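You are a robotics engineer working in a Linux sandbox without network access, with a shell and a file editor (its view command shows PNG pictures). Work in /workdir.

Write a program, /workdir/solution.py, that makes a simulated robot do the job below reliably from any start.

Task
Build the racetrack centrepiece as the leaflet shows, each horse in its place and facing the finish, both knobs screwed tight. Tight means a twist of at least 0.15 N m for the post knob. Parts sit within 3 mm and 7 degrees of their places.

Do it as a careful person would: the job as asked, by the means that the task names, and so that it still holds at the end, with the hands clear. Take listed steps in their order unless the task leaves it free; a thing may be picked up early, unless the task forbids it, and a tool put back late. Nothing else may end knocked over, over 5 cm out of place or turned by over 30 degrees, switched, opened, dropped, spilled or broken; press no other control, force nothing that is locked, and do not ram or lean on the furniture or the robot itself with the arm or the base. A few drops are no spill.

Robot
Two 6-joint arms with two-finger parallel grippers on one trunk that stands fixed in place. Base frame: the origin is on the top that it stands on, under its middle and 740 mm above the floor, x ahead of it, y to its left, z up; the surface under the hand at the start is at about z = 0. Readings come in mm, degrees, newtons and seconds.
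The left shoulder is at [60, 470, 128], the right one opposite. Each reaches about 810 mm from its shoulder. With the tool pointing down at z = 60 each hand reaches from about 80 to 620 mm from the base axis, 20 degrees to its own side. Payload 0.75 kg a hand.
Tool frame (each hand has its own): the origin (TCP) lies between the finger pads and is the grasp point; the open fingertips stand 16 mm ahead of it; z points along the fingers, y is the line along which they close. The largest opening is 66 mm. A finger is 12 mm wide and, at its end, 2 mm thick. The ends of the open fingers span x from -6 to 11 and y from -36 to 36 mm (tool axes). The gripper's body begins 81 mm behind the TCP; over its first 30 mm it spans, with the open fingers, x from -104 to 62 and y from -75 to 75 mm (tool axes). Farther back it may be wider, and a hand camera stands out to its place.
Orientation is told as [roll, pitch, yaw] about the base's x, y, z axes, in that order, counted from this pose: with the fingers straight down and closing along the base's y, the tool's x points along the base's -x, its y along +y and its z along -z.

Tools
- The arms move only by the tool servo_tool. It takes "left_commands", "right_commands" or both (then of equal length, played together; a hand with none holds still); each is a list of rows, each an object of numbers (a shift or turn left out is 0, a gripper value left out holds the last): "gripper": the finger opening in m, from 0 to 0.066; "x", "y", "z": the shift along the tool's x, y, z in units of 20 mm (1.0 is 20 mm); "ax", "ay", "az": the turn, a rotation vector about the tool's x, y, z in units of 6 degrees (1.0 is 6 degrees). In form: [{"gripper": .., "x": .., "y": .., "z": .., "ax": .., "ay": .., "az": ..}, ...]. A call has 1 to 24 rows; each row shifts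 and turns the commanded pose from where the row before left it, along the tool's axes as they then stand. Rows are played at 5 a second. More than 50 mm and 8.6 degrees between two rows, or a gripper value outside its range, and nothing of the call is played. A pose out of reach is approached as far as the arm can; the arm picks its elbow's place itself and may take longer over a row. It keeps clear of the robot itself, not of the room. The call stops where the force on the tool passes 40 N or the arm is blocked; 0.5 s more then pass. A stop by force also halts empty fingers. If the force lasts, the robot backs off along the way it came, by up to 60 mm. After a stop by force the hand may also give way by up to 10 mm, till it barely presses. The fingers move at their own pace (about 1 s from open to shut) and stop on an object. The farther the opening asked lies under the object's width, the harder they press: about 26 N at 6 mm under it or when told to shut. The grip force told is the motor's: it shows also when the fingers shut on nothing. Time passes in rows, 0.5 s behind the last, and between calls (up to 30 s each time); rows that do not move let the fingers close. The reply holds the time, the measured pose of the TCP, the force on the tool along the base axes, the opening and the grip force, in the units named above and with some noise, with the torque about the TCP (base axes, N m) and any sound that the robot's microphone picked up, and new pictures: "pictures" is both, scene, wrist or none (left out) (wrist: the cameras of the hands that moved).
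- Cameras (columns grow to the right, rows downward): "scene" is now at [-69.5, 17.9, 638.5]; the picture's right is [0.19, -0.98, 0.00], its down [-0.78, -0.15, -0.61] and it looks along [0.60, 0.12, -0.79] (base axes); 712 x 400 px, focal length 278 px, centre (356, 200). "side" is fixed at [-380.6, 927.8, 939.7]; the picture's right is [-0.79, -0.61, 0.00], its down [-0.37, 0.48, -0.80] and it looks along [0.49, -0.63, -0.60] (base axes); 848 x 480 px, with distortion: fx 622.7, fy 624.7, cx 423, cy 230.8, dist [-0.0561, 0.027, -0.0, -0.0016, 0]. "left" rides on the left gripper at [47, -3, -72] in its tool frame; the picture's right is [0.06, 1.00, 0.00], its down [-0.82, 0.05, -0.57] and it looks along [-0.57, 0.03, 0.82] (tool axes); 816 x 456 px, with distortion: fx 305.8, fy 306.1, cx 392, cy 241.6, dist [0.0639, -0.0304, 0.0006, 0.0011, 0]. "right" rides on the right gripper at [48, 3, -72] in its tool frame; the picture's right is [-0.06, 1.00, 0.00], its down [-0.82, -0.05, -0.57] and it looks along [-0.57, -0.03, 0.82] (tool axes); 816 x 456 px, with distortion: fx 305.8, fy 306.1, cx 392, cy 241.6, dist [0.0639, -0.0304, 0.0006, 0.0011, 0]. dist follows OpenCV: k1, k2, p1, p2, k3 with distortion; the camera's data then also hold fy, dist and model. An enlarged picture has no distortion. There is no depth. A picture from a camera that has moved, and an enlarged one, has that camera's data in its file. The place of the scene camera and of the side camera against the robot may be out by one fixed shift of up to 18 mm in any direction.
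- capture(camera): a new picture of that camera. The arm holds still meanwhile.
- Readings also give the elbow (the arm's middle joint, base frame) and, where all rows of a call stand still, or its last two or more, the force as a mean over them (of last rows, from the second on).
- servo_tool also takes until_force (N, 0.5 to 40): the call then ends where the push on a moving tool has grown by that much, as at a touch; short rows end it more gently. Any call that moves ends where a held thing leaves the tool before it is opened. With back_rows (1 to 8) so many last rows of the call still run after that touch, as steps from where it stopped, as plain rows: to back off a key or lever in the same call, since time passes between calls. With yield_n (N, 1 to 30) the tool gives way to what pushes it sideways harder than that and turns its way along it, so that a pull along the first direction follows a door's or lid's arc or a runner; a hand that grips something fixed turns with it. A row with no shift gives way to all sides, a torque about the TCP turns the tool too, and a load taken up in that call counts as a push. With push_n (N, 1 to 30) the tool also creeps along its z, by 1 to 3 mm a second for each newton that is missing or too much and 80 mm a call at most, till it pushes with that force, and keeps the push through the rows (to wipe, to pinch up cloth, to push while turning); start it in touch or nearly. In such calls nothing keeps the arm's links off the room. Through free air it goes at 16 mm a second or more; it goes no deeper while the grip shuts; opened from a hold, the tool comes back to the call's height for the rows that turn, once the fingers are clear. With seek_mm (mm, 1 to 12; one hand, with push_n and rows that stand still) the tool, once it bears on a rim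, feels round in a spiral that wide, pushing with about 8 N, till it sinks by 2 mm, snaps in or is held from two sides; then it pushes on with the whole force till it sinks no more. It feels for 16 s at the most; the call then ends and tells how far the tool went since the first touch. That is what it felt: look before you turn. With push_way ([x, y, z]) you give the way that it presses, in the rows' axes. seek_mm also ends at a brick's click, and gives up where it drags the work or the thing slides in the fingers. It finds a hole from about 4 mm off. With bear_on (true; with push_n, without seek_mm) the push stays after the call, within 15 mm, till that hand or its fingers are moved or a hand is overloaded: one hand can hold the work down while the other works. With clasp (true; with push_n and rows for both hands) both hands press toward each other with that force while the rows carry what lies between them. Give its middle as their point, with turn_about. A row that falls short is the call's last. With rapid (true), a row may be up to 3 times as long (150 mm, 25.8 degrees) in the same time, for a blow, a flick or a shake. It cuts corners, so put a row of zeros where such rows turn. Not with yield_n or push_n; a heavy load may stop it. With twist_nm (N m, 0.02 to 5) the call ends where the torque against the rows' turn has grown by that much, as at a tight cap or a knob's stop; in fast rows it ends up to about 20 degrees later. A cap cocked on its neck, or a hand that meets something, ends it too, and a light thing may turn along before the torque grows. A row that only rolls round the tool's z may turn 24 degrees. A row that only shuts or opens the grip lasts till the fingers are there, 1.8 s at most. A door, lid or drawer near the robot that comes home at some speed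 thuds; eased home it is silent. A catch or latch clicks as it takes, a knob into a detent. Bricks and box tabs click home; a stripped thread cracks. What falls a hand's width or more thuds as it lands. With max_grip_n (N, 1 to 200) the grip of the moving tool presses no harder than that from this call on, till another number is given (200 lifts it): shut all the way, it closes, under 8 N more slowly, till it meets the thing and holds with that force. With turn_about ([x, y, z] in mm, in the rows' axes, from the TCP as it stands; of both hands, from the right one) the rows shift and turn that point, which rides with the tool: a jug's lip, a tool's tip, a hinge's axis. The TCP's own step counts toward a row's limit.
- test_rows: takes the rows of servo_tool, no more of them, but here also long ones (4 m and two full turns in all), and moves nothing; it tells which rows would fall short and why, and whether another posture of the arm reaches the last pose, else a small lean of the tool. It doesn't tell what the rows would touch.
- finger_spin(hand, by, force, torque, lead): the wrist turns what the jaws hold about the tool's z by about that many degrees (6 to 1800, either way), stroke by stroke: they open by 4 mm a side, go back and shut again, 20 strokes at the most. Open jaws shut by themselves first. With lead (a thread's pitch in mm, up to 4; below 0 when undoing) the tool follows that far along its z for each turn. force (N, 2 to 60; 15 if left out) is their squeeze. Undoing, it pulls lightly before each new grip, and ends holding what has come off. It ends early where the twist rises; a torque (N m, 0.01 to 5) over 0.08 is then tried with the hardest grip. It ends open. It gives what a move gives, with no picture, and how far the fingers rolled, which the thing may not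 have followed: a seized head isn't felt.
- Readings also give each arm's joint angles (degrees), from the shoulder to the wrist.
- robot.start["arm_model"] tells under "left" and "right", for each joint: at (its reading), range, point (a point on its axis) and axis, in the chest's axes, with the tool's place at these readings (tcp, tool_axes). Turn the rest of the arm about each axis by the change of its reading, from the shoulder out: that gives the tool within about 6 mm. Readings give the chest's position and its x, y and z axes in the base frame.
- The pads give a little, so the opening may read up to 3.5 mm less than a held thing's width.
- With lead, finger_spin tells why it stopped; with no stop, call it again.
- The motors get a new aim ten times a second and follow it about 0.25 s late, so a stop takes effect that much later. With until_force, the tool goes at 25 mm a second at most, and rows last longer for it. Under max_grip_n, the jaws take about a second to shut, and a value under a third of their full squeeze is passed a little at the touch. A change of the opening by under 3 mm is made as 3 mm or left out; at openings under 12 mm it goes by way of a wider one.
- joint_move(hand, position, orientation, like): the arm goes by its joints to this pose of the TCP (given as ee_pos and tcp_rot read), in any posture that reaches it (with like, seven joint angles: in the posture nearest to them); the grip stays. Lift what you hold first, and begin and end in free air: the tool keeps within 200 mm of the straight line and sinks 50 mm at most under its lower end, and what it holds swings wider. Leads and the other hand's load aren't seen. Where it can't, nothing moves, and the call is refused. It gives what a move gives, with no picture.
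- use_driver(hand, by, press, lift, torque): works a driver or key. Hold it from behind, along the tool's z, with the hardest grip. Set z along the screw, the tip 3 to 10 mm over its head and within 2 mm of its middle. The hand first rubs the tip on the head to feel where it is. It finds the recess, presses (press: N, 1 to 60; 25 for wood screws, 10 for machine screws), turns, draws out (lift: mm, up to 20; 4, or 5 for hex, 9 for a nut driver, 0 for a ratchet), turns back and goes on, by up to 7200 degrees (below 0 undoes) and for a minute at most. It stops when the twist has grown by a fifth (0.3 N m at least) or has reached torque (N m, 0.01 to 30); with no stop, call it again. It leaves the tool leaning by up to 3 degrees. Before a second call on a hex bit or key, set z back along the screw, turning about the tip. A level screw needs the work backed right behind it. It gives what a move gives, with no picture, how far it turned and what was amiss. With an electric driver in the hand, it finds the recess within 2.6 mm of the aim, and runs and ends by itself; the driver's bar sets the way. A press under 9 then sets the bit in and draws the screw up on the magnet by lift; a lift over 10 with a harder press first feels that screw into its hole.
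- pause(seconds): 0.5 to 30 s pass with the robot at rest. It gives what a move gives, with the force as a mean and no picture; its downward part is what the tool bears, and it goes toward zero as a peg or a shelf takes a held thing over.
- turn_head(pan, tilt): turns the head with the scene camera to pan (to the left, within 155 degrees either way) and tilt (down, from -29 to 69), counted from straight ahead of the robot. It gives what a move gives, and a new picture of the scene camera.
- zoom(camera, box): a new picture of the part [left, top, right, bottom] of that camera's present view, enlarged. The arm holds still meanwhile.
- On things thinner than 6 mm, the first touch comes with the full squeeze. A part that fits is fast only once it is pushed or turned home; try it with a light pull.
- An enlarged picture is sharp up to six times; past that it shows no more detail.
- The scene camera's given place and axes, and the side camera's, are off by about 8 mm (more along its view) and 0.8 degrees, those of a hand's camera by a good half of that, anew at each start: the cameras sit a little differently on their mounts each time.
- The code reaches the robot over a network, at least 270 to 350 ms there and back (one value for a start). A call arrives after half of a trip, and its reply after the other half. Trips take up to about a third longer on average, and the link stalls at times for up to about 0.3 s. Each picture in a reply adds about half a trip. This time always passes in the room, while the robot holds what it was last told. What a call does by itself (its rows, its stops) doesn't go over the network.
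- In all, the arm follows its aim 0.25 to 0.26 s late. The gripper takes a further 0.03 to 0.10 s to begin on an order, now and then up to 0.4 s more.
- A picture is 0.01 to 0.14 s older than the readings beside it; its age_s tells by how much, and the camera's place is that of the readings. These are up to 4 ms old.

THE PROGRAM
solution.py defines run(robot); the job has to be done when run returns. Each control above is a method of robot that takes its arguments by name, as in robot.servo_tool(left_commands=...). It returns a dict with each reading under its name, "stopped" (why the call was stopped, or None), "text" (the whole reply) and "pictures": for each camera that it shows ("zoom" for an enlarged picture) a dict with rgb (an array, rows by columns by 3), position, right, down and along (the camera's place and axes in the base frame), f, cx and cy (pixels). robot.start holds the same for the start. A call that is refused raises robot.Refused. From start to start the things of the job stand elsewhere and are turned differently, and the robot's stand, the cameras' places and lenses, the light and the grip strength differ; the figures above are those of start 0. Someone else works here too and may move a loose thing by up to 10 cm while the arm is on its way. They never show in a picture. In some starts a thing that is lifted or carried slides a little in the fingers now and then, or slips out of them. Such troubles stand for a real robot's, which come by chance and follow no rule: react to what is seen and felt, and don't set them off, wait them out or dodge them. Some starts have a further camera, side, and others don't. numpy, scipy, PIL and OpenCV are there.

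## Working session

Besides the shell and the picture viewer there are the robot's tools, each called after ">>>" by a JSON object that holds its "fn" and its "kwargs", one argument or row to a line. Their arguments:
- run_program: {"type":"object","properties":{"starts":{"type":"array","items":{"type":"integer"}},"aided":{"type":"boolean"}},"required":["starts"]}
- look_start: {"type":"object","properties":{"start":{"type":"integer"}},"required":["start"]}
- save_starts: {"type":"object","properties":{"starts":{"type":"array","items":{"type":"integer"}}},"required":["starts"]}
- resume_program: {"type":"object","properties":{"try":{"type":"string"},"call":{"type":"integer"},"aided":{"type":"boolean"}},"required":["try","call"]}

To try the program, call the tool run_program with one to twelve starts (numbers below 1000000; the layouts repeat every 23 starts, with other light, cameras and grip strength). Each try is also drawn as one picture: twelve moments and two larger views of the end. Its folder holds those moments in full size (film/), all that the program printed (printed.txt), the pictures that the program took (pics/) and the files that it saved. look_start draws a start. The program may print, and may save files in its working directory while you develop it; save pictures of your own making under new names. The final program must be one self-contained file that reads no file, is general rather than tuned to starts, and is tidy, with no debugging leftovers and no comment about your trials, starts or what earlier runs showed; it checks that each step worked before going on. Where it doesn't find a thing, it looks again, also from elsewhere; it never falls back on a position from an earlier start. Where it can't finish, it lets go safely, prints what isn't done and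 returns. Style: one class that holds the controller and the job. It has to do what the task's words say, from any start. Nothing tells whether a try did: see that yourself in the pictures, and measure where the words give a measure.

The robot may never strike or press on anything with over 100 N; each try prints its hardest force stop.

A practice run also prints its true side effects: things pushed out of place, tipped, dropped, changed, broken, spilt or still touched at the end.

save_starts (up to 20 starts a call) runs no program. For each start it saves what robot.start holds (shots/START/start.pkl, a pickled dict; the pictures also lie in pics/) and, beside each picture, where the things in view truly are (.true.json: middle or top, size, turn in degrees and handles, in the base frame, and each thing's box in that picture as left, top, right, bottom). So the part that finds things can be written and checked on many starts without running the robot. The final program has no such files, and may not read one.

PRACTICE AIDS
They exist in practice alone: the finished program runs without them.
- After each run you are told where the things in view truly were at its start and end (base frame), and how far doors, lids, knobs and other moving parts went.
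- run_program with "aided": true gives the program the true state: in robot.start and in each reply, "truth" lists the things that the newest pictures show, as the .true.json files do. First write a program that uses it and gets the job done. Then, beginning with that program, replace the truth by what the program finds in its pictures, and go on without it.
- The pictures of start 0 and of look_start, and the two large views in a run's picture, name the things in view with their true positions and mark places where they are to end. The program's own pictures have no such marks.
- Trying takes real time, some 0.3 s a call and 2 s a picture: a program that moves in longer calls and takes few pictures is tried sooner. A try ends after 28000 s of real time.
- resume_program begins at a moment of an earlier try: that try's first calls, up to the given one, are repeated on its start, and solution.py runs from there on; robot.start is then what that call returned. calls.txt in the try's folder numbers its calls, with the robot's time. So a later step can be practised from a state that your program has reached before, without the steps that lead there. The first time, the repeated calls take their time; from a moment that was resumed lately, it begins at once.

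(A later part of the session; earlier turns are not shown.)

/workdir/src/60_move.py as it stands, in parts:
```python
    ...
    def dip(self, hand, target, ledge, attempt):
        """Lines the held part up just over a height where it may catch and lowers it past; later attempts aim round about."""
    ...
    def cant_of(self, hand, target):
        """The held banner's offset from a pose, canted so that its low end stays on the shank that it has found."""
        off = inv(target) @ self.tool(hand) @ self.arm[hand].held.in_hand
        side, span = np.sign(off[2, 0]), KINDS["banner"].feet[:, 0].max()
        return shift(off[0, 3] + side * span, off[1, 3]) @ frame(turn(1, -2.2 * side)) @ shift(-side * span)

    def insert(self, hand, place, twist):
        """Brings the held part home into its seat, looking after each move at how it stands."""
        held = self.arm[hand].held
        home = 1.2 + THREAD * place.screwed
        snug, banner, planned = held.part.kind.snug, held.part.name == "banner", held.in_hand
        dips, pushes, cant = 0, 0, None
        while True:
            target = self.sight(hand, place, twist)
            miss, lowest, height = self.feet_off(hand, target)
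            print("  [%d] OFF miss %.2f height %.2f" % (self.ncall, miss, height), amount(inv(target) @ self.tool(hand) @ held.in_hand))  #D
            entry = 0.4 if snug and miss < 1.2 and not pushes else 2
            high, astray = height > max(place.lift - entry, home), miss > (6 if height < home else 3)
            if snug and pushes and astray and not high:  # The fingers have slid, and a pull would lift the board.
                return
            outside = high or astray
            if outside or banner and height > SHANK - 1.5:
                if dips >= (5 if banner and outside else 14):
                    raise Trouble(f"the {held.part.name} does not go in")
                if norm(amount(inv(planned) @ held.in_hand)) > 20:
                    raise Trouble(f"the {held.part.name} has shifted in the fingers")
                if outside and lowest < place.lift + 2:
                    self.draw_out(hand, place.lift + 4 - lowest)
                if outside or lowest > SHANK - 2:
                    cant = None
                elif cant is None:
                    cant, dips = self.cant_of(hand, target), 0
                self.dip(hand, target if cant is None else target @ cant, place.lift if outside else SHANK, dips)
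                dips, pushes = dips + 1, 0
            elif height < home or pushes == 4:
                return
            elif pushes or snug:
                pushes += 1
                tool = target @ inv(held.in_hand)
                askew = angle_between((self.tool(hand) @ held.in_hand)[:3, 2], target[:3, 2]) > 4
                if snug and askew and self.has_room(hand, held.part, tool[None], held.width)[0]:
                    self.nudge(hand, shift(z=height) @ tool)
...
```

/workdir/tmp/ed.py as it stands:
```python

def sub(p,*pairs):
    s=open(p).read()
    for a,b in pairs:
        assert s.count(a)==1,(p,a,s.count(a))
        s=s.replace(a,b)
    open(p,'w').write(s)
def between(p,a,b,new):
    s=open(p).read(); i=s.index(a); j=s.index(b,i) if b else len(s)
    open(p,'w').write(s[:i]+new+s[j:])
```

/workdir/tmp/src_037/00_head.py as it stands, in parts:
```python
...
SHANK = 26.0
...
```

```bash
cd /workdir && cat > tmp/e1.py <<'EOF'
from ed import *
sub("src/60_move.py",
("""        dips, pushes, cant = 0, 0, None
""","""        dips = pushes = canted = 0
"""),
("""(5 if banner and outside else 14)""","""(5 if banner and outside else 16)"""),
("""                if outside or lowest > SHANK - 2:
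                    cant = None
                elif cant is None:
                    cant, dips = self.cant_of(hand, target), 0
                self.dip(hand, target if cant is None else target @ cant, place.lift if outside else SHANK, dips)
""",
"""                canted = 0 if outside or lowest > SHANK - 2 else canted + 1
                if canted < 2:
                    cant = self.cant_of(hand, target) if canted else np.eye(4)
                self.dip(hand, target @ cant, place.lift if outside else SHANK, canted or dips)
"""))
EOF
python3 tmp/e1.py; grep -n "overview\|\.picture\b\|first_view" src/*.py | cut -c1-200; grep -n "def park" -A26 src/*.py | cut -c1-190; ls runs/037_start1046/v | grep -E "^05[678]" | tr '\n' ' '
```

```text
src/10_core.py:18:        self.bench = self.leaflet = self.first_view = None
src/20_calib.py:16:        whole = self.overview if camera == "scene" else self.hand_view(camera, self.arm[camera].picture)
src/20_calib.py:100:            self.overview = self.scene_view(self.call("turn_head", pan=float(heading(towards)), tilt=58.0), "scene")
src/20_calib.py:105:                self.overview.pose = self.scene_pose = self.board @ self.scene_on_board
src/20_calib.py:136:        self.overview.pose = self.scene_pose = self.board @ self.scene_on_board
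src/40_find.py:168:        view = self.first_view = self.panorama()
src/40_find.py:243:            clues = self.leads(part, changed_since(view, self.first_view), 0.1, 0.1) + [(part.last, True)] + clues
src/20_calib.py:143:    def parked(self, hand):
src/20_calib.py-144-        """A posture beside the work in which the hand's camera watches the board, once that has been found."""
src/20_calib.py-145-        arm = self.arm[hand]
src/20_calib.py-146-        if self.board is None:
src/20_calib.py-147-            return self.inverse(hand, self.tool_frame(hand, arm.shoulder * (1, 1, 0) + (270, 0, 300), 10))
src/20_calib.py-148-        middle = carry(self.board, (-130, 0, 0))
src/20_calib.py-149-        side = np.sign(arm.shoulder[1])
src/20_calib.py-150-        point = np.array([330, side * max(abs(arm.shoulder[1]), side * middle[1] + 430), 280])
src/20_calib.py-151-        lean = angle_between(middle - point - (0, 0, 70), (0, 0, -1)) - 40
src/20_calib.py-152-        return self.inverse(hand, frame(turn(2, heading(middle - point)) @ turn(1, -lean) @ TOOL_DOWN, point))
src/20_calib.py-153-
src/20_calib.py:154:    def park(self, hand):
src/20_calib.py-155-        """Takes a hand out of the other's way and out of the scene camera's."""
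src/20_calib.py-156-        if np.abs(self.joints(hand) - self.parked(hand)).max() > 6:
src/20_calib.py-157-            self.travel(hand, self.parked(hand), None if self.arm[hand].held else WIDEST)
src/20_calib.py-158-
src/20_calib.py-159-    def wake(self, hand):
src/20_calib.py-160-        """Draws the arm in from wherever it starts."""
src/20_calib.py-161-        parked = self.parked(hand)
src/20_calib.py-162-        self.swing(hand, np.r_[self.joints(hand)[0], parked[1:]], parked, grip=WIDEST)
src/20_calib.py-163-        self.restart_command(hand, parked)
src/20_calib.py-164-
src/20_calib.py-165-    def note_sighting(self, hand, view):
src/20_calib.py-166-        """Adds a hand camera's view of the board to the calibration."""
src/20_calib.py-167-        camera = self.camera_by_holes(view, 50 if sum(s[0] == hand for s in self.sightings) < 2 else 25)
src/20_calib.py-168-        if camera is not None:
src/20_calib.py-169-            wobble = np.diag(np.square([0.5, 0.5, 0.5, 0.1, 0.1, 0.1]))
src/20_calib.py-170-            self.sightings.append((hand, self.read_joints(hand), camera.pose, inv(np.linalg.cholesky(camera.doubt + wobble))))
src/20_calib.py-171-            self.solve_calibration()
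src/20_calib.py-172-        print("  sighting", hand, None if camera is None else amount(inv(view.pose) @ self.board @ camera.pose), None if camera is None else amount(inv(self.tool(hand) @ 
src/20_calib.py-173-
src/20_calib.py-174-    def calibrate(self, hand):
src/20_calib.py-175-        """Looks at the board from a spread of postures, near and far."""
src/20_calib.py-176-        arm = self.arm[hand]
src/20_calib.py-177-        foot, side = arm.shoulder * (1, 1, 0), arm.side
src/20_calib.py-178-        middle = carry(self.board, (-130, 0, 0))
src/20_calib.py-179-        full, bearing = norm((middle - foot)[:2]), heading(middle - foot)
src/20_calib.py-180-        postures = []
0560_zright.pkl 0562_left.pkl 0563_zscene.pkl 0564_zright.pkl 0567_left.pkl 0568_zscene.pkl 0569_zright.pkl 0575_right.pkl 0579_right.pkl 0580_zscene.pkl 0584_right.pkl 0585_zscene.pkl 0586_zleft.pkl 0589_right.pkl 
```

```bash
cd /workdir && diff -u tmp/src_037/60_move.py src/60_move.py; wc -l src/*; cat mk.sh mkx.sh
```

```text
--- tmp/src_037/60_move.py	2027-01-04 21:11:10.166674315 +0000
+++ src/60_move.py	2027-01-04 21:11:17.769175342 +0000
@@ -309,12 +309,18 @@
             self.release(hand, held.width + 12)
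             raise Trouble(f"the {held.part.name} sticks", lost=held.part)
 
+    def cant_of(self, hand, target):
+        """The held banner's offset from a pose, canted so that its low end stays on the shank that it has found."""
+        off = inv(target) @ self.tool(hand) @ self.arm[hand].held.in_hand
+        side, span = np.sign(off[2, 0]), KINDS["banner"].feet[:, 0].max()
+        return shift(off[0, 3] + side * span, off[1, 3]) @ frame(turn(1, -2.2 * side)) @ shift(-side * span)
+
     def insert(self, hand, place, twist):
         """Brings the held part home into its seat, looking after each move at how it stands."""
         held = self.arm[hand].held
         home = 1.2 + THREAD * place.screwed
         snug, banner, planned = held.part.kind.snug, held.part.name == "banner", held.in_hand
-        dips = pushes = 0
+        dips = pushes = canted = 0
         while True:
             target = self.sight(hand, place, twist)
             miss, lowest, height = self.feet_off(hand, target)
@@ -325,13 +331,16 @@
                 return
             outside = high or astray
             if outside or banner and height > SHANK - 1.5:
-                if dips == (5 if banner else 12):
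+                if dips >= (5 if banner and outside else 16):
                     raise Trouble(f"the {held.part.name} does not go in")
                 if norm(amount(inv(planned) @ held.in_hand)) > 20:
                     raise Trouble(f"the {held.part.name} has shifted in the fingers")
                 if outside and lowest < place.lift + 2:
                     self.draw_out(hand, place.lift + 4 - lowest)
-                self.dip(hand, target, place.lift if outside else SHANK, dips)
+                canted = 0 if outside or lowest > SHANK - 2 else canted + 1
+                if canted < 2:
+                    cant = self.cant_of(hand, target) if canted else np.eye(4)
+                self.dip(hand, target @ cant, place.lift if outside else SHANK, canted or dips)
                 dips, pushes = dips + 1, 0
             elif height < home or pushes == 4:
                 return
    73 src/00_head.py
   142 src/01_geom.py
   263 src/02_shapes.py
   300 src/03_vision.py
   258 src/10_core.py
   195 src/20_calib.py
   155 src/30_plan.py
   264 src/40_find.py
   190 src/50_hold.py
   419 src/60_move.py
    84 src/65_screw.py
   149 src/70_job.py
     4 src/99_run.py
  2496 total
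#!/bin/bash
cd /workdir
cat $(ls src/*.py | grep -v 99_) > lib.py
if [ -z "$1" ]; then cat src/*.py | grep -v '#D$' > solution.py; else cat lib.py dev.py $1 > solution.py; fi
python3 -m py_compile solution.py
#!/bin/bash
cd /workdir; cat exp/common.py exp/$1.py > tmp/e.py; ./mk.sh tmp/e.py
```

```bash
cd /workdir && cat src/60_move.py
```

```text
    # ------------------------------------------------------------ taking a part

    def opening_for(self, hand, part, tool, width):
        """As wide an opening round a part as the things next to it allow."""
        world = self.world(hand, [part], other_parked=True)
        joints = self.inverse(hand, np.array([tool, tool @ shift(z=-15)]))
        rooms = [self.clearances(hand, world, joints, width + extra)[:, 1].min() for extra in (24, 20, 16, 12)]
        return min(width + 24 - 4 * int(np.argmax(np.minimum(rooms, 5) - 0.1 * np.arange(4))), WIDEST)

    def look_at(self, part, view):
        """Brings a resting part's pose up to date from a fresh view; tells whether it is still there."""
        fit = self.fit_resting(part.kind, part.pose, [(view, self.screens(view, [part]))], 3.5, passes=4)
        print(f"  look {part.name} {fit.score:.2f} {fit.share:.2f}", amount(inv(part.pose) @ fit.pose))  #D
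        if fit.score < 0.6 or part.kind.round or part.pose[2, 2] < 0.99:
            fit = self.search(part.kind, view, carry(part.pose, part.kind.centre), without=[part], guesses=[fit.pose])[0]
            rivals = [rival for name in {other.name for other in self.lookalikes(part) if not part.examined}
                      for rival in self.search(KINDS[name], view, fit.centre, 15, [part])]
            print("  search %.2f" % fit.score, amount(inv(part.pose) @ fit.pose).round(), [round(rival.score, 2) for rival in rivals])  #D
            least = {"gold": 0.45 if part.examined else 0.58, "white": 0.33}.get(part.kind.paint, 0.45)
            if fit.score < least or any(rival.score > fit.score for rival in rivals):
                return False
        part.pose = fit.pose
        return True

    def settle_on(self, hand, tool, spots, tolerance, tries):
        """Nudges the hand until spots in its frame stand, seen from above, where a tool frame has them."""
        for attempt in range(tries + 1):
            gap = carry(self.tool(hand), spots) - carry(tool, spots)
            miss, height = norm(gap[:, :2], axis=1).max(), gap[:, 2].mean()
            print("  settle", gap.mean(0), "%.2f" % miss)  #D
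            if attempt == tries or (miss < tolerance and abs(height) < 2.5):
                return
            self.nudge(hand, tool)

    def close_on(self, hand, part, tool, width):
        """Runs the open fingers in to a tool frame on a part and shuts them."""
        opening = self.opening(hand)
        above = tool @ shift(z=-0.55 * APPROACH)
        path = np.r_[self.line(hand, self.tool(hand), above), self.line(hand, above, tool)]
        self.swing(hand, *path, speed=14, spin=4, rest=1)
        if (inv(tool) @ self.tool(hand))[2, 3] < -5:
            self.back_off(hand)
            self.failed.append((hand, tool))
            raise Trouble(f"the fingers landed on the {part.name}", lost=part)
        self.settle_on(hand, tool, [(0, 0, 12)], 1.6, 2)
        slack = amount(inv(self.tool(hand)) @ tool) * (1, 0, 1, 0, 1, 0)
        self.grip(hand, 0)
        print("  grip %.1f of %.0f" % (self.opening(hand), width))  #D
        if not width - 6.5 < self.opening(hand) < width + 3:
            self.grip(hand, opening)
            self.back_off(hand)
            self.failed.append((hand, tool))
            raise Trouble(f"the {part.name} was missed", lost=part)
        self.arm[hand].held = Record(part=part, in_hand=motion(slack) @ inv(tool) @ part.pose, width=width, stood=False)
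        self.forget(part)

    def pick(self, plan):
        """Takes a part as planned, unless a look at it shows that the plan no longer fits.

        One that is wedged halfway into its seat is only gripped, as a pull would lift the board."""
        hand, part = plan.hand, plan.part
        grasp = inv(part.pose) @ plan.tool
        opening = self.opening_for(hand, part, plan.tool, plan.width)
        self.travel(hand, self.inverse(hand, plan.tool @ shift(z=-APPROACH)), opening)
        if not self.look_at(part, self.wrist_view(hand)):
            self.failed.append((hand, plan.tool))
            raise Trouble(f"the {part.name} is not where it was", lost=part)
        variants = part.pose @ part.kind.symmetry @ grasp
        changes = norm(amount(inv(plan.tool) @ variants), axis=1)
        tool = variants[changes.argmin()]
        level = shift(z=max(plan.tool[2, 3] - tool[2, 3], 0)) @ tool
        cost = self.hold_costs(hand, self.world(hand, [part]), level[None], np.array([plan.width]), plan.lift, 1.0)
        if changes.min() > 18 or np.isinf(cost[0]):
            self.failed.append((hand, plan.tool))
            return
        self.close_on(hand, part, tool, plan.width)
        held = self.arm[hand].held
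        held.in_hand, held.stood = plan.skew @ held.in_hand, part.last[2, 2] > 0.99
        if not plan.wedged:
            self.glide(hand, shift(z=plan.lift + HOVER) @ tool)
        self.fit_held(hand, [self.wrist_view(hand)])

    def shove(self, part, plan):
        """Slowly pushes a part that cannot be taken where it lies."""
        hand = plan.hand
        self.park(OTHER[hand])
        self.travel(hand, self.inverse(hand, plan.start @ shift(z=-APPROACH)), 0)
        self.glide(hand, plan.start, speed=10)
        self.glide(hand, plan.end, speed=2.5, rest=1)
        part.pose = plan.end @ inv(plan.start) @ part.pose
        self.glide(hand, blend(plan.end, plan.start, np.array([0.1]))[0], speed=5)
        self.back_off(hand)

    def hand_over(self, hand, move):
        """Passes the held part to the other hand, which takes it less deep if it has shut over the giving fingers."""
        held, other = self.arm[hand].held, OTHER[hand]
        part = held.part
        self.travel(hand, move.posture)
        self.fit_held(hand, [self.wrist_view(hand)])
        part.pose = self.tool(hand) @ held.in_hand
        try:
            self.travel(other, self.inverse(other, part.pose @ move.taker @ shift(z=-APPROACH)), move.width + HANDOVER_SLACK)
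            view = self.wrist_view(other)
            self.check_hold(hand)
            looks = [(view, self.screens(view, [part]))]
            fit = max((fit_shape(part.kind.shape, part.pose @ shift(*aside), looks, (3, 3, 3, 1.5, 1.5, 1.5), passes=4)
                       for aside in np.r_[np.zeros((1, 3)), 6 * np.eye(3), -6 * np.eye(3)]), key=lambda fit: fit.score)
            print("  taker %.2f" % fit.score, fit.scores, amount(inv(part.pose @ move.taker) @ fit.pose @ move.taker))  #D
            for back in (0, 2.5, 5):
                part.pose = fit.pose
                self.close_on(other, part, part.pose @ move.taker @ shift(z=-back), move.width)
                self.grip(hand, held.width + HANDOVER_SLACK)
                if self.opening(hand) > held.width + HANDOVER_SLACK - 3:
                    break
                self.grip(hand, 0)
                self.release(other, move.width + HANDOVER_SLACK)
            else:
                raise Trouble("the hands are in each other's way")
        finally:
            part.pose = None
        self.arm[hand].held = None
        self.back_off(hand, rest=1)
        self.check_hold(other)
        self.park(hand)
        self.fit_held(other, [self.wrist_view(other)])

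    def back_off(self, hand, distance=APPROACH, **options):
        return self.glide(hand, self.tool(hand) @ shift(z=-distance), speed=18, **options)

    # ------------------------------------------------------------ setting a part down

    def move_board(self, pose):
        for part in self.parts:
            if part.plugged:
                part.pose = pose @ inv(self.board) @ part.pose
        self.board = pose

    def follow_board(self):
        """Keeps up with the board, should it have been moved."""
        def best_fit(starts):
            view = self.zoom("scene", carry(self.board, BOARD.corners))
            looks, pivot, fits = [(view, self.screens(view))], shift(*carry(self.board, BOARD.middle)), []
            for pose in pivot @ motion(starts) @ inv(pivot) @ self.board:
                fit = fit_together([(GRASS, pose), (MOUTHS, pose)], looks, (4, 4, 0, 0, 0, 1), pivot, 4, 500)
                fits.append(Record(score=fit.score, pose=fit.move @ pose))
            return max(fits, key=lambda fit: fit.score)

        before, fit = self.board, best_fit(np.zeros((1, 6)))
        print("  board %.2f" % fit.score, amount(inv(self.board) @ fit.pose))  #D
        if fit.score < 0.5 and (guess := self.rough_board(self.scene_view(self.call("capture", camera="scene"), "scene"))) is not None:
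            self.move_board(shift(z=before[2, 3] - guess[2, 3]) @ guess)
            again = best_fit([(x, y, 0, 0, 0, yaw) for x, y, yaw in product((-15, 0, 15), (-15, 0, 15), (-4, 0, 4))])
            fit = max(fit, again, key=lambda fit: fit.score)
        self.move_board(fit.pose if fit.score > 0.4 else before)

    def view_error(self, view, place, far):
        """A fit of the things round a place, with the motion that takes the place to where a view finds it."""
        near = self.pose_of(place)[:3, 3]
        built = [part for part in self.parts if part.plugged and norm((part.pose[:3, 3] - near)[:2]) < 110]
        if place.screwed:
            marks, sway = [(part.kind.shape, part.pose) for part in built if part.name == "banner"], (2.5, 2.5, 1, 0.7, 0.7, 0.8)
        else:
            marks, sway = [(GRASS, self.board), (MOUTHS, self.board)], (1.5, 1.5, 1, 0.2, 0.2, 0.3)
            marks += [(part.kind.shape, part.pose) for part in built if part.name != "banner"]
        pivot = frame(view.pose[:3, :3] if far else np.eye(3), near)
        looks = [(view, self.screens(view))]
        fits = [fit_together(marks, looks, np.r_[(slack, slack, 1), sway[3:]] if far else sway, pivot, 4, 500)
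                for slack in ((1.5, 4) if far else (0,))]
        fit = max(fits, key=lambda fit: fit.score); print("  error %.2f" % fit.score, fit.scores, amount(inv(pivot) @ fit.move @ pivot))  #D
        return max(fits, key=lambda fit: fit.score)

    def views_round(self, hand, points, place):
        """Views of some points from this hand, the head and the other hand, all tied to where this hand finds a place."""
        views = [self.wrist_view(hand)]
        if not place.plugged:
            return views, np.eye(4)
        if not place.screwed:
            points = np.r_[points, points * (1, 1, 0) + (0, 0, self.board[2, 3])]
        far = [self.zoom(camera, points) for camera in ("scene", OTHER[hand])]
        own, *fits = [self.view_error(view, place, view is not views[0]) for view in views + far]
        if max(fit.score for fit in (own, *fits)) < 0.38:
            raise Trouble("the board is not where it was")
        error = own.move if own.score > 0.3 else np.eye(4)
        for view, fit in zip(far, fits):
            if fit.score > 0.3:
                view.pose = error @ inv(fit.move) @ view.pose
                views.append(view)
        return views, error

    def fit_held(self, hand, views):
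        """Measures how the part sits in the fingers, between which it may have slid or swung."""
        held, tool = self.arm[hand].held, self.tool(hand)
        looks = [(view, self.screens(view, [held.part])) for view in views]
        shape, pivot = held.part.kind.shape, tool @ shift(z=10)

        def best_fit(starts, handicaps=0.0):
            fits = [fit_shape(shape, pose, looks, (3, 1, 3, 2, 4, 1), pivot, passes=4) for pose in starts]
            return fits[np.argmax(np.array([fit.score for fit in fits]) - handicaps)]

        best = Record(pose=tool @ held.in_hand, score=-1.0)
        for _ in range(3):
            fit = best_fit(pivot @ motion(SLIPS) @ inv(pivot) @ best.pose, np.abs(SLIPS) @ (0.0015, 0, 0.0015, 0, 0.003, 0))
            slip = amount(inv(pivot) @ fit.pose @ inv(best.pose) @ pivot)
            print("  held %.2f" % fit.score, fit.scores, slip)  #D
            if fit.score > best.score + 0.08:
                best = fit
            if best is not fit or norm(slip) < 9:
                break
        if best.score < 0.62 and not held.part.kind.round:
            size = np.ptp(shape.corners, axis=0)
            slides = np.outer(np.arange(-0.5, 0.51, 8 / size.max()), size * (size == size.max()))
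            fit = best_fit(best.pose @ frame(origin=slides))
            print("  slide %.2f" % fit.score, fit.scores, amount(inv(best.pose) @ fit.pose))  #D
            if fit.score > best.score + 0.2:
                best = fit
        if len(views) > 1 and best.supports[1:].max() < 0.52 < best.supports[0]:  # The distant views do not make the part out.
            self.fit_held(hand, views[:1])
            return
        pose = right_way_up(held.part.name, best.pose, looks)
        held.in_hand = inv(tool) @ pose
        if pose is not best.pose:
            raise Trouble(f"the {held.part.name} is upside down")

    def sight(self, hand, place, twist):
        """Measures the held part afresh; gives the pose that it has to reach, as this hand finds it."""
        held = self.arm[hand].held
        part = held.part
        part.pose = self.tool(hand) @ held.in_hand
        points = np.concatenate([carry(pose, part.kind.shape.corners) for pose in (part.pose, self.pose_of(place))])
        try:
            views, error = self.views_round(hand, points, place)
        finally:
            part.pose = None
        self.check_hold(hand)
        self.fit_held(hand, views)
        seat = error @ self.pose_of(place)
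        if place.screwed:
            screen = [(part.kind.shape, self.tool(hand) @ held.in_hand, 1.0)]
            looks = [(view, self.screens(view, self.parts) + screen) for view in views]
            stud = fit_shape(STUD, seat, looks, (0.7, 0.7, 0, 0, 0, 0), count=60)
            print("  stud %.2f" % stud.score, stud.scores, (stud.pose - seat)[:3, 3])  #D
            seat = stud.pose
        return seat @ twist

    def feet_off(self, hand, target):
        """How far the held part's feet are from a pose: the worst miss sideways, the least and the greatest height."""
        held = self.arm[hand].held
        gap = carry(self.tool(hand) @ held.in_hand, held.part.kind.feet) - carry(target, held.part.kind.feet)
        return norm(gap[:, :2], axis=1).max(), gap[:, 2].min(), gap[:, 2].max()

    def dip(self, hand, target, ledge, attempt):
        """Lines the held part up just over a height where it may catch and lowers it past; later attempts aim round about."""
        held = self.arm[hand].held
        aside = turn(2, 137.5 * attempt) @ (0.3 * np.sqrt(max(attempt - 1, 0)), 0, 0)
        above = shift(*aside[:2], ledge + 2.5) @ target @ inv(held.in_hand)
        if norm(amount(inv(self.tool(hand)) @ above)) > 16:
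            self.glide(hand, shift(z=5) @ above, speed=8)
        self.nudge(hand, above)
        tolerance = {"post": 0.5, "knob": 0.5, "banner": 0.7}.get(held.part.name, 0.9)
        self.settle_on(hand, above, carry(held.in_hand, held.part.kind.feet), tolerance, 3)
        self.glide(hand, shift(z=-7) @ above, speed=3.5, rest=1)
        print("  dip", (self.tool(hand) @ held.in_hand - target)[:3, 3], self.reading[hand + "_force"])  #D

    def bear_down(self, hand, tools, force):
        """Presses straight down while the tool goes through these frames, and eases off again."""
        path = self.inverse(hand, shift(z=-1) @ tools)
        levers = np.degrees(self.forward(hand, path[:, None] + np.eye(6)) - self.forward(hand, path)[:, None])[..., 2, 3] / 1000
        self.follow(hand, path - force * np.minimum(np.arange(1, len(path) + 1) / 3, 1)[:, None] * levers / STIFFNESS)
        print("  press", force, len(tools), (self.tool(hand) - tools[0])[:3, 3], self.reading[hand + "_force"])  #D
        self.nudge(hand, self.tool(hand))

    def press(self, hand, force, depth):
        """Presses the held part so much deeper, a round one with a turn to and fro where there is ample room."""
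        held, tool = self.arm[hand].held, self.tool(hand)
        axis = shift(*(tool @ held.in_hand)[:3, 3])
        angles = 20 * np.r_[0, 0, 0, np.sin(np.linspace(0, 2 * np.pi, 17))] if held.part.kind.round else np.zeros(5)
        tools = round_about(axis, inv(axis) @ tool, angles)
        free = self.has_room(hand, held.part, shift(z=-depth) @ tools, held.width, AMPLE_ROOM)
        self.bear_down(hand, tools[free | (np.abs(angles) < 1)], force)

    def tamp(self, part):
        """Presses on the middle of a part's top with shut fingers."""
        top = part.pose @ shift(z=part.kind.shape.corners[:, 2].max())
        attitudes = turn(2, np.arange(0, 360, 90))[:, None] @ turn(1, (0, -12, 12)) @ TOOL_DOWN
        tools = top @ frame(attitudes.reshape(-1, 3, 3)) @ shift(z=-FINGERTIPS)
        costs = np.array([self.hold_costs(hand, self.world(hand, [part], other_parked=True), tools, np.zeros(len(tools)), 0)
                          for hand in HANDS])
        if np.isinf(costs.min()):
            raise Trouble(f"no hand can press on the {part.name}")
        side, choice = np.unravel_index(costs.argmin(), costs.shape)
        hand, tool = HANDS[side], tools[choice]
        self.park(OTHER[hand])
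        self.travel(hand, self.inverse(hand, tool @ shift(z=-APPROACH)), 0)
        self.glide(hand, shift(z=4) @ tool)
        self.settle_on(hand, shift(z=4) @ tool, [(0, 0, FINGERTIPS)], 1.5, 2)
        self.glide(hand, shift(z=-1) @ tool, speed=4, rest=1)
        self.bear_down(hand, np.array([tool] * 5), 8)
        self.back_off(hand, rest=1)

    def draw_out(self, hand, height):
        """Raises the held part from its seat; one that sticks is left in it, so that the board is not carried off."""
        held, start = self.arm[hand].held, self.tool(hand)
        self.glide(hand, shift(z=max(height, 0)) @ start, speed=6)
        print("  draw %.1f %.1f" % (height, (self.tool(hand) - start)[2, 3]))  #D
        if held and held.part.kind.snug and (self.tool(hand) - start)[2, 3] < height - 7:
            self.glide(hand, start, speed=6, rest=1)
            held.part.last = start @ held.in_hand
            self.release(hand, held.width + 12)
            raise Trouble(f"the {held.part.name} sticks", lost=held.part)

    def cant_of(self, hand, target):
        """The held banner's offset from a pose, canted so that its low end stays on the shank that it has found."""
        off = inv(target) @ self.tool(hand) @ self.arm[hand].held.in_hand
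        side, span = np.sign(off[2, 0]), KINDS["banner"].feet[:, 0].max()
        return shift(off[0, 3] + side * span, off[1, 3]) @ frame(turn(1, -2.2 * side)) @ shift(-side * span)

    def insert(self, hand, place, twist):
        """Brings the held part home into its seat, looking after each move at how it stands."""
        held = self.arm[hand].held
        home = 1.2 + THREAD * place.screwed
        snug, banner, planned = held.part.kind.snug, held.part.name == "banner", held.in_hand
        dips = pushes = canted = 0
        while True:
            target = self.sight(hand, place, twist)
            miss, lowest, height = self.feet_off(hand, target)
            print("  [%d] OFF miss %.2f height %.2f" % (self.ncall, miss, height), amount(inv(target) @ self.tool(hand) @ held.in_hand))  #D
            entry = 0.4 if snug and miss < 1.2 and not pushes else 2
            high, astray = height > max(place.lift - entry, home), miss > (6 if height < home else 3)
            if snug and pushes and astray and not high:  # The fingers have slid, and a pull would lift the board.
                return
            outside = high or astray
            if outside or banner and height > SHANK - 1.5:
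                if dips >= (5 if banner and outside else 16):
                    raise Trouble(f"the {held.part.name} does not go in")
                if norm(amount(inv(planned) @ held.in_hand)) > 20:
                    raise Trouble(f"the {held.part.name} has shifted in the fingers")
                if outside and lowest < place.lift + 2:
                    self.draw_out(hand, place.lift + 4 - lowest)
                canted = 0 if outside or lowest > SHANK - 2 else canted + 1
                if canted < 2:
                    cant = self.cant_of(hand, target) if canted else np.eye(4)
                self.dip(hand, target @ cant, place.lift if outside else SHANK, canted or dips)
                dips, pushes = dips + 1, 0
            elif height < home or pushes == 4:
                return
            elif pushes or snug:
                pushes += 1
                tool = target @ inv(held.in_hand)
                askew = angle_between((self.tool(hand) @ held.in_hand)[:3, 2], target[:3, 2]) > 4
                if snug and askew and self.has_room(hand, held.part, tool[None], held.width)[0]:
                    self.nudge(hand, shift(z=height) @ tool)
                self.press(hand, 4 * pushes + 7 * snug, height)
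            else:
                pushes += 1
                self.glide(hand, shift(z=-2.5) @ target @ inv(held.in_hand), speed=5, rest=1)
                print("  push", (self.tool(hand) @ held.in_hand - target)[:3, 3], self.reading[hand + "_force"])  #D

    def release(self, hand, opening, distance=APPROACH):
        self.arm[hand].held = None
        self.grip(hand, opening)
        self.back_off(hand, distance, rest=1)

    def check_seat(self, hand, part, place, pose, tolerance):
        """Looks whether a part that a hand has just left stands in a pose."""
        part.pose = pose
        views, error = self.views_round(hand, carry(pose, part.kind.shape.corners), place)
        looks = [(view, self.screens(view, [part])) for view in views]
        fit = fit_shape(part.kind.shape, error @ pose, looks, (1.5, 1.5, 2, 2, 2, 1.5), passes=4)
        off = amount(inv(error @ pose) @ fit.pose)
        print("  put %.2f" % fit.score, fit.scores, off)  #D
        if fit.score < 0.4 or (place.plugged and (norm(off[:2]) > 4 or off[2] > tolerance or norm(off[3:5]) > 6)):
            raise Trouble(f"the {part.name} does not sit", lost=part)
        part.plugged = place.plugged
        if part.name == "banner" and place.plugged:
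            part.pose = inv(error) @ fit.pose

    def put(self, hand, place, twist):
        """Sets the held part at a place and checks that it sits there."""
        held = self.arm[hand].held
        part = held.part
        self.follow_board()
        above = self.inverse(hand, shift(z=place.lift + HOVER) @ self.pose_of(place) @ twist @ inv(held.in_hand))
        miss, _, height = self.feet_off(hand, self.pose_of(place) @ twist)
        if miss > 6 or height > place.lift:
            self.travel(hand, above)
        if place.plugged:
            try:
                self.insert(hand, place, twist)
            except Trouble:
                self.draw_out(hand, (self.forward(hand, above) - self.tool(hand))[2, 3])
                raise
        else:
            self.glide(hand, shift(z=-2) @ self.sight(hand, place, twist) @ inv(held.in_hand), speed=5, rest=1)
        if place.screwed:
            self.catch_thread(hand)
        opening = self.opening_for(hand, part, self.tool(hand), held.width) - 4
        self.release(hand, opening, KNOB_APPROACH if place.screwed else APPROACH)
        self.check_seat(hand, part, place, shift(z=(THREAD - 0.5) * place.screwed) @ self.pose_of(place) @ twist, 2.2 + place.screwed)

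    def lay_down(self, hand):
        """Lays the held part on a free spot of the table, as nearly as can be in a way in which it rests."""
        held = self.arm[hand].held
        part, kind = held.part, held.part.kind
        tilts = np.arange(-40, 41, 5)
        attitudes = turn(1, tilts) @ TOOL_DOWN @ held.in_hand[:3, :3]
        ups = (np.array(kind.rests)[:, None] @ kind.symmetry[:, :3, :3])[:, :, 2].reshape(-1, 3)
        attitude = attitudes[np.argmin(angle_between(attitudes[:, None, 2], ups).min(1) + np.abs(tilts) / 2)]
        tools = np.array([place.pose for place in self.table_spots(part, attitude, range(0, 360, 30))]) @ inv(held.in_hand)
        tools = shift(z=max(3 - carry(tools[0], fingers(held.width + 12).corners)[:, 2].min(), 0)) @ tools
        costs = self.hold_costs(hand, self.world(hand), tools, np.full(len(tools), held.width), 0, 0.7)
        if np.isinf(costs.min()):
            raise Trouble(f"there is no room to lay the {part.name} down")
        tool = tools[costs.argmin()]
        print(f"[{self.ncall}] LAY DOWN", hand, amount(tool))  #D
        self.travel(hand, self.inverse(hand, shift(z=HOVER) @ tool))
        self.glide(hand, tool, speed=5, rest=1)
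        part.last = tool @ held.in_hand
        self.release(hand, held.width + 20)
```

```bash
cd /workdir && ./mkx.sh e9 && wc solution.py && cat exp/e9.py && ls runs | tail -5 && df -h /workdir | tail -1
```

```text
  2585  17545 148567 solution.py
START=int(os.getcwd().split('start')[-1])
def main(b):
    if 'RESUME' not in globals():
        b.prepare()
        print('board',amount(b.board),len(b.sightings))
        b.checkpoint('survey'); print([p.name for p in b.parts if p.pose is None])
    b.build(); b.withdraw()
    print('left',[s[0] for s in b.unfinished()],'t',b.reading['t'],file=OUT)
037_start1042
037_start1044
037_start1045
037_start1046
037_start1049
/dev/vda        252G   13G   69G  16% /
```

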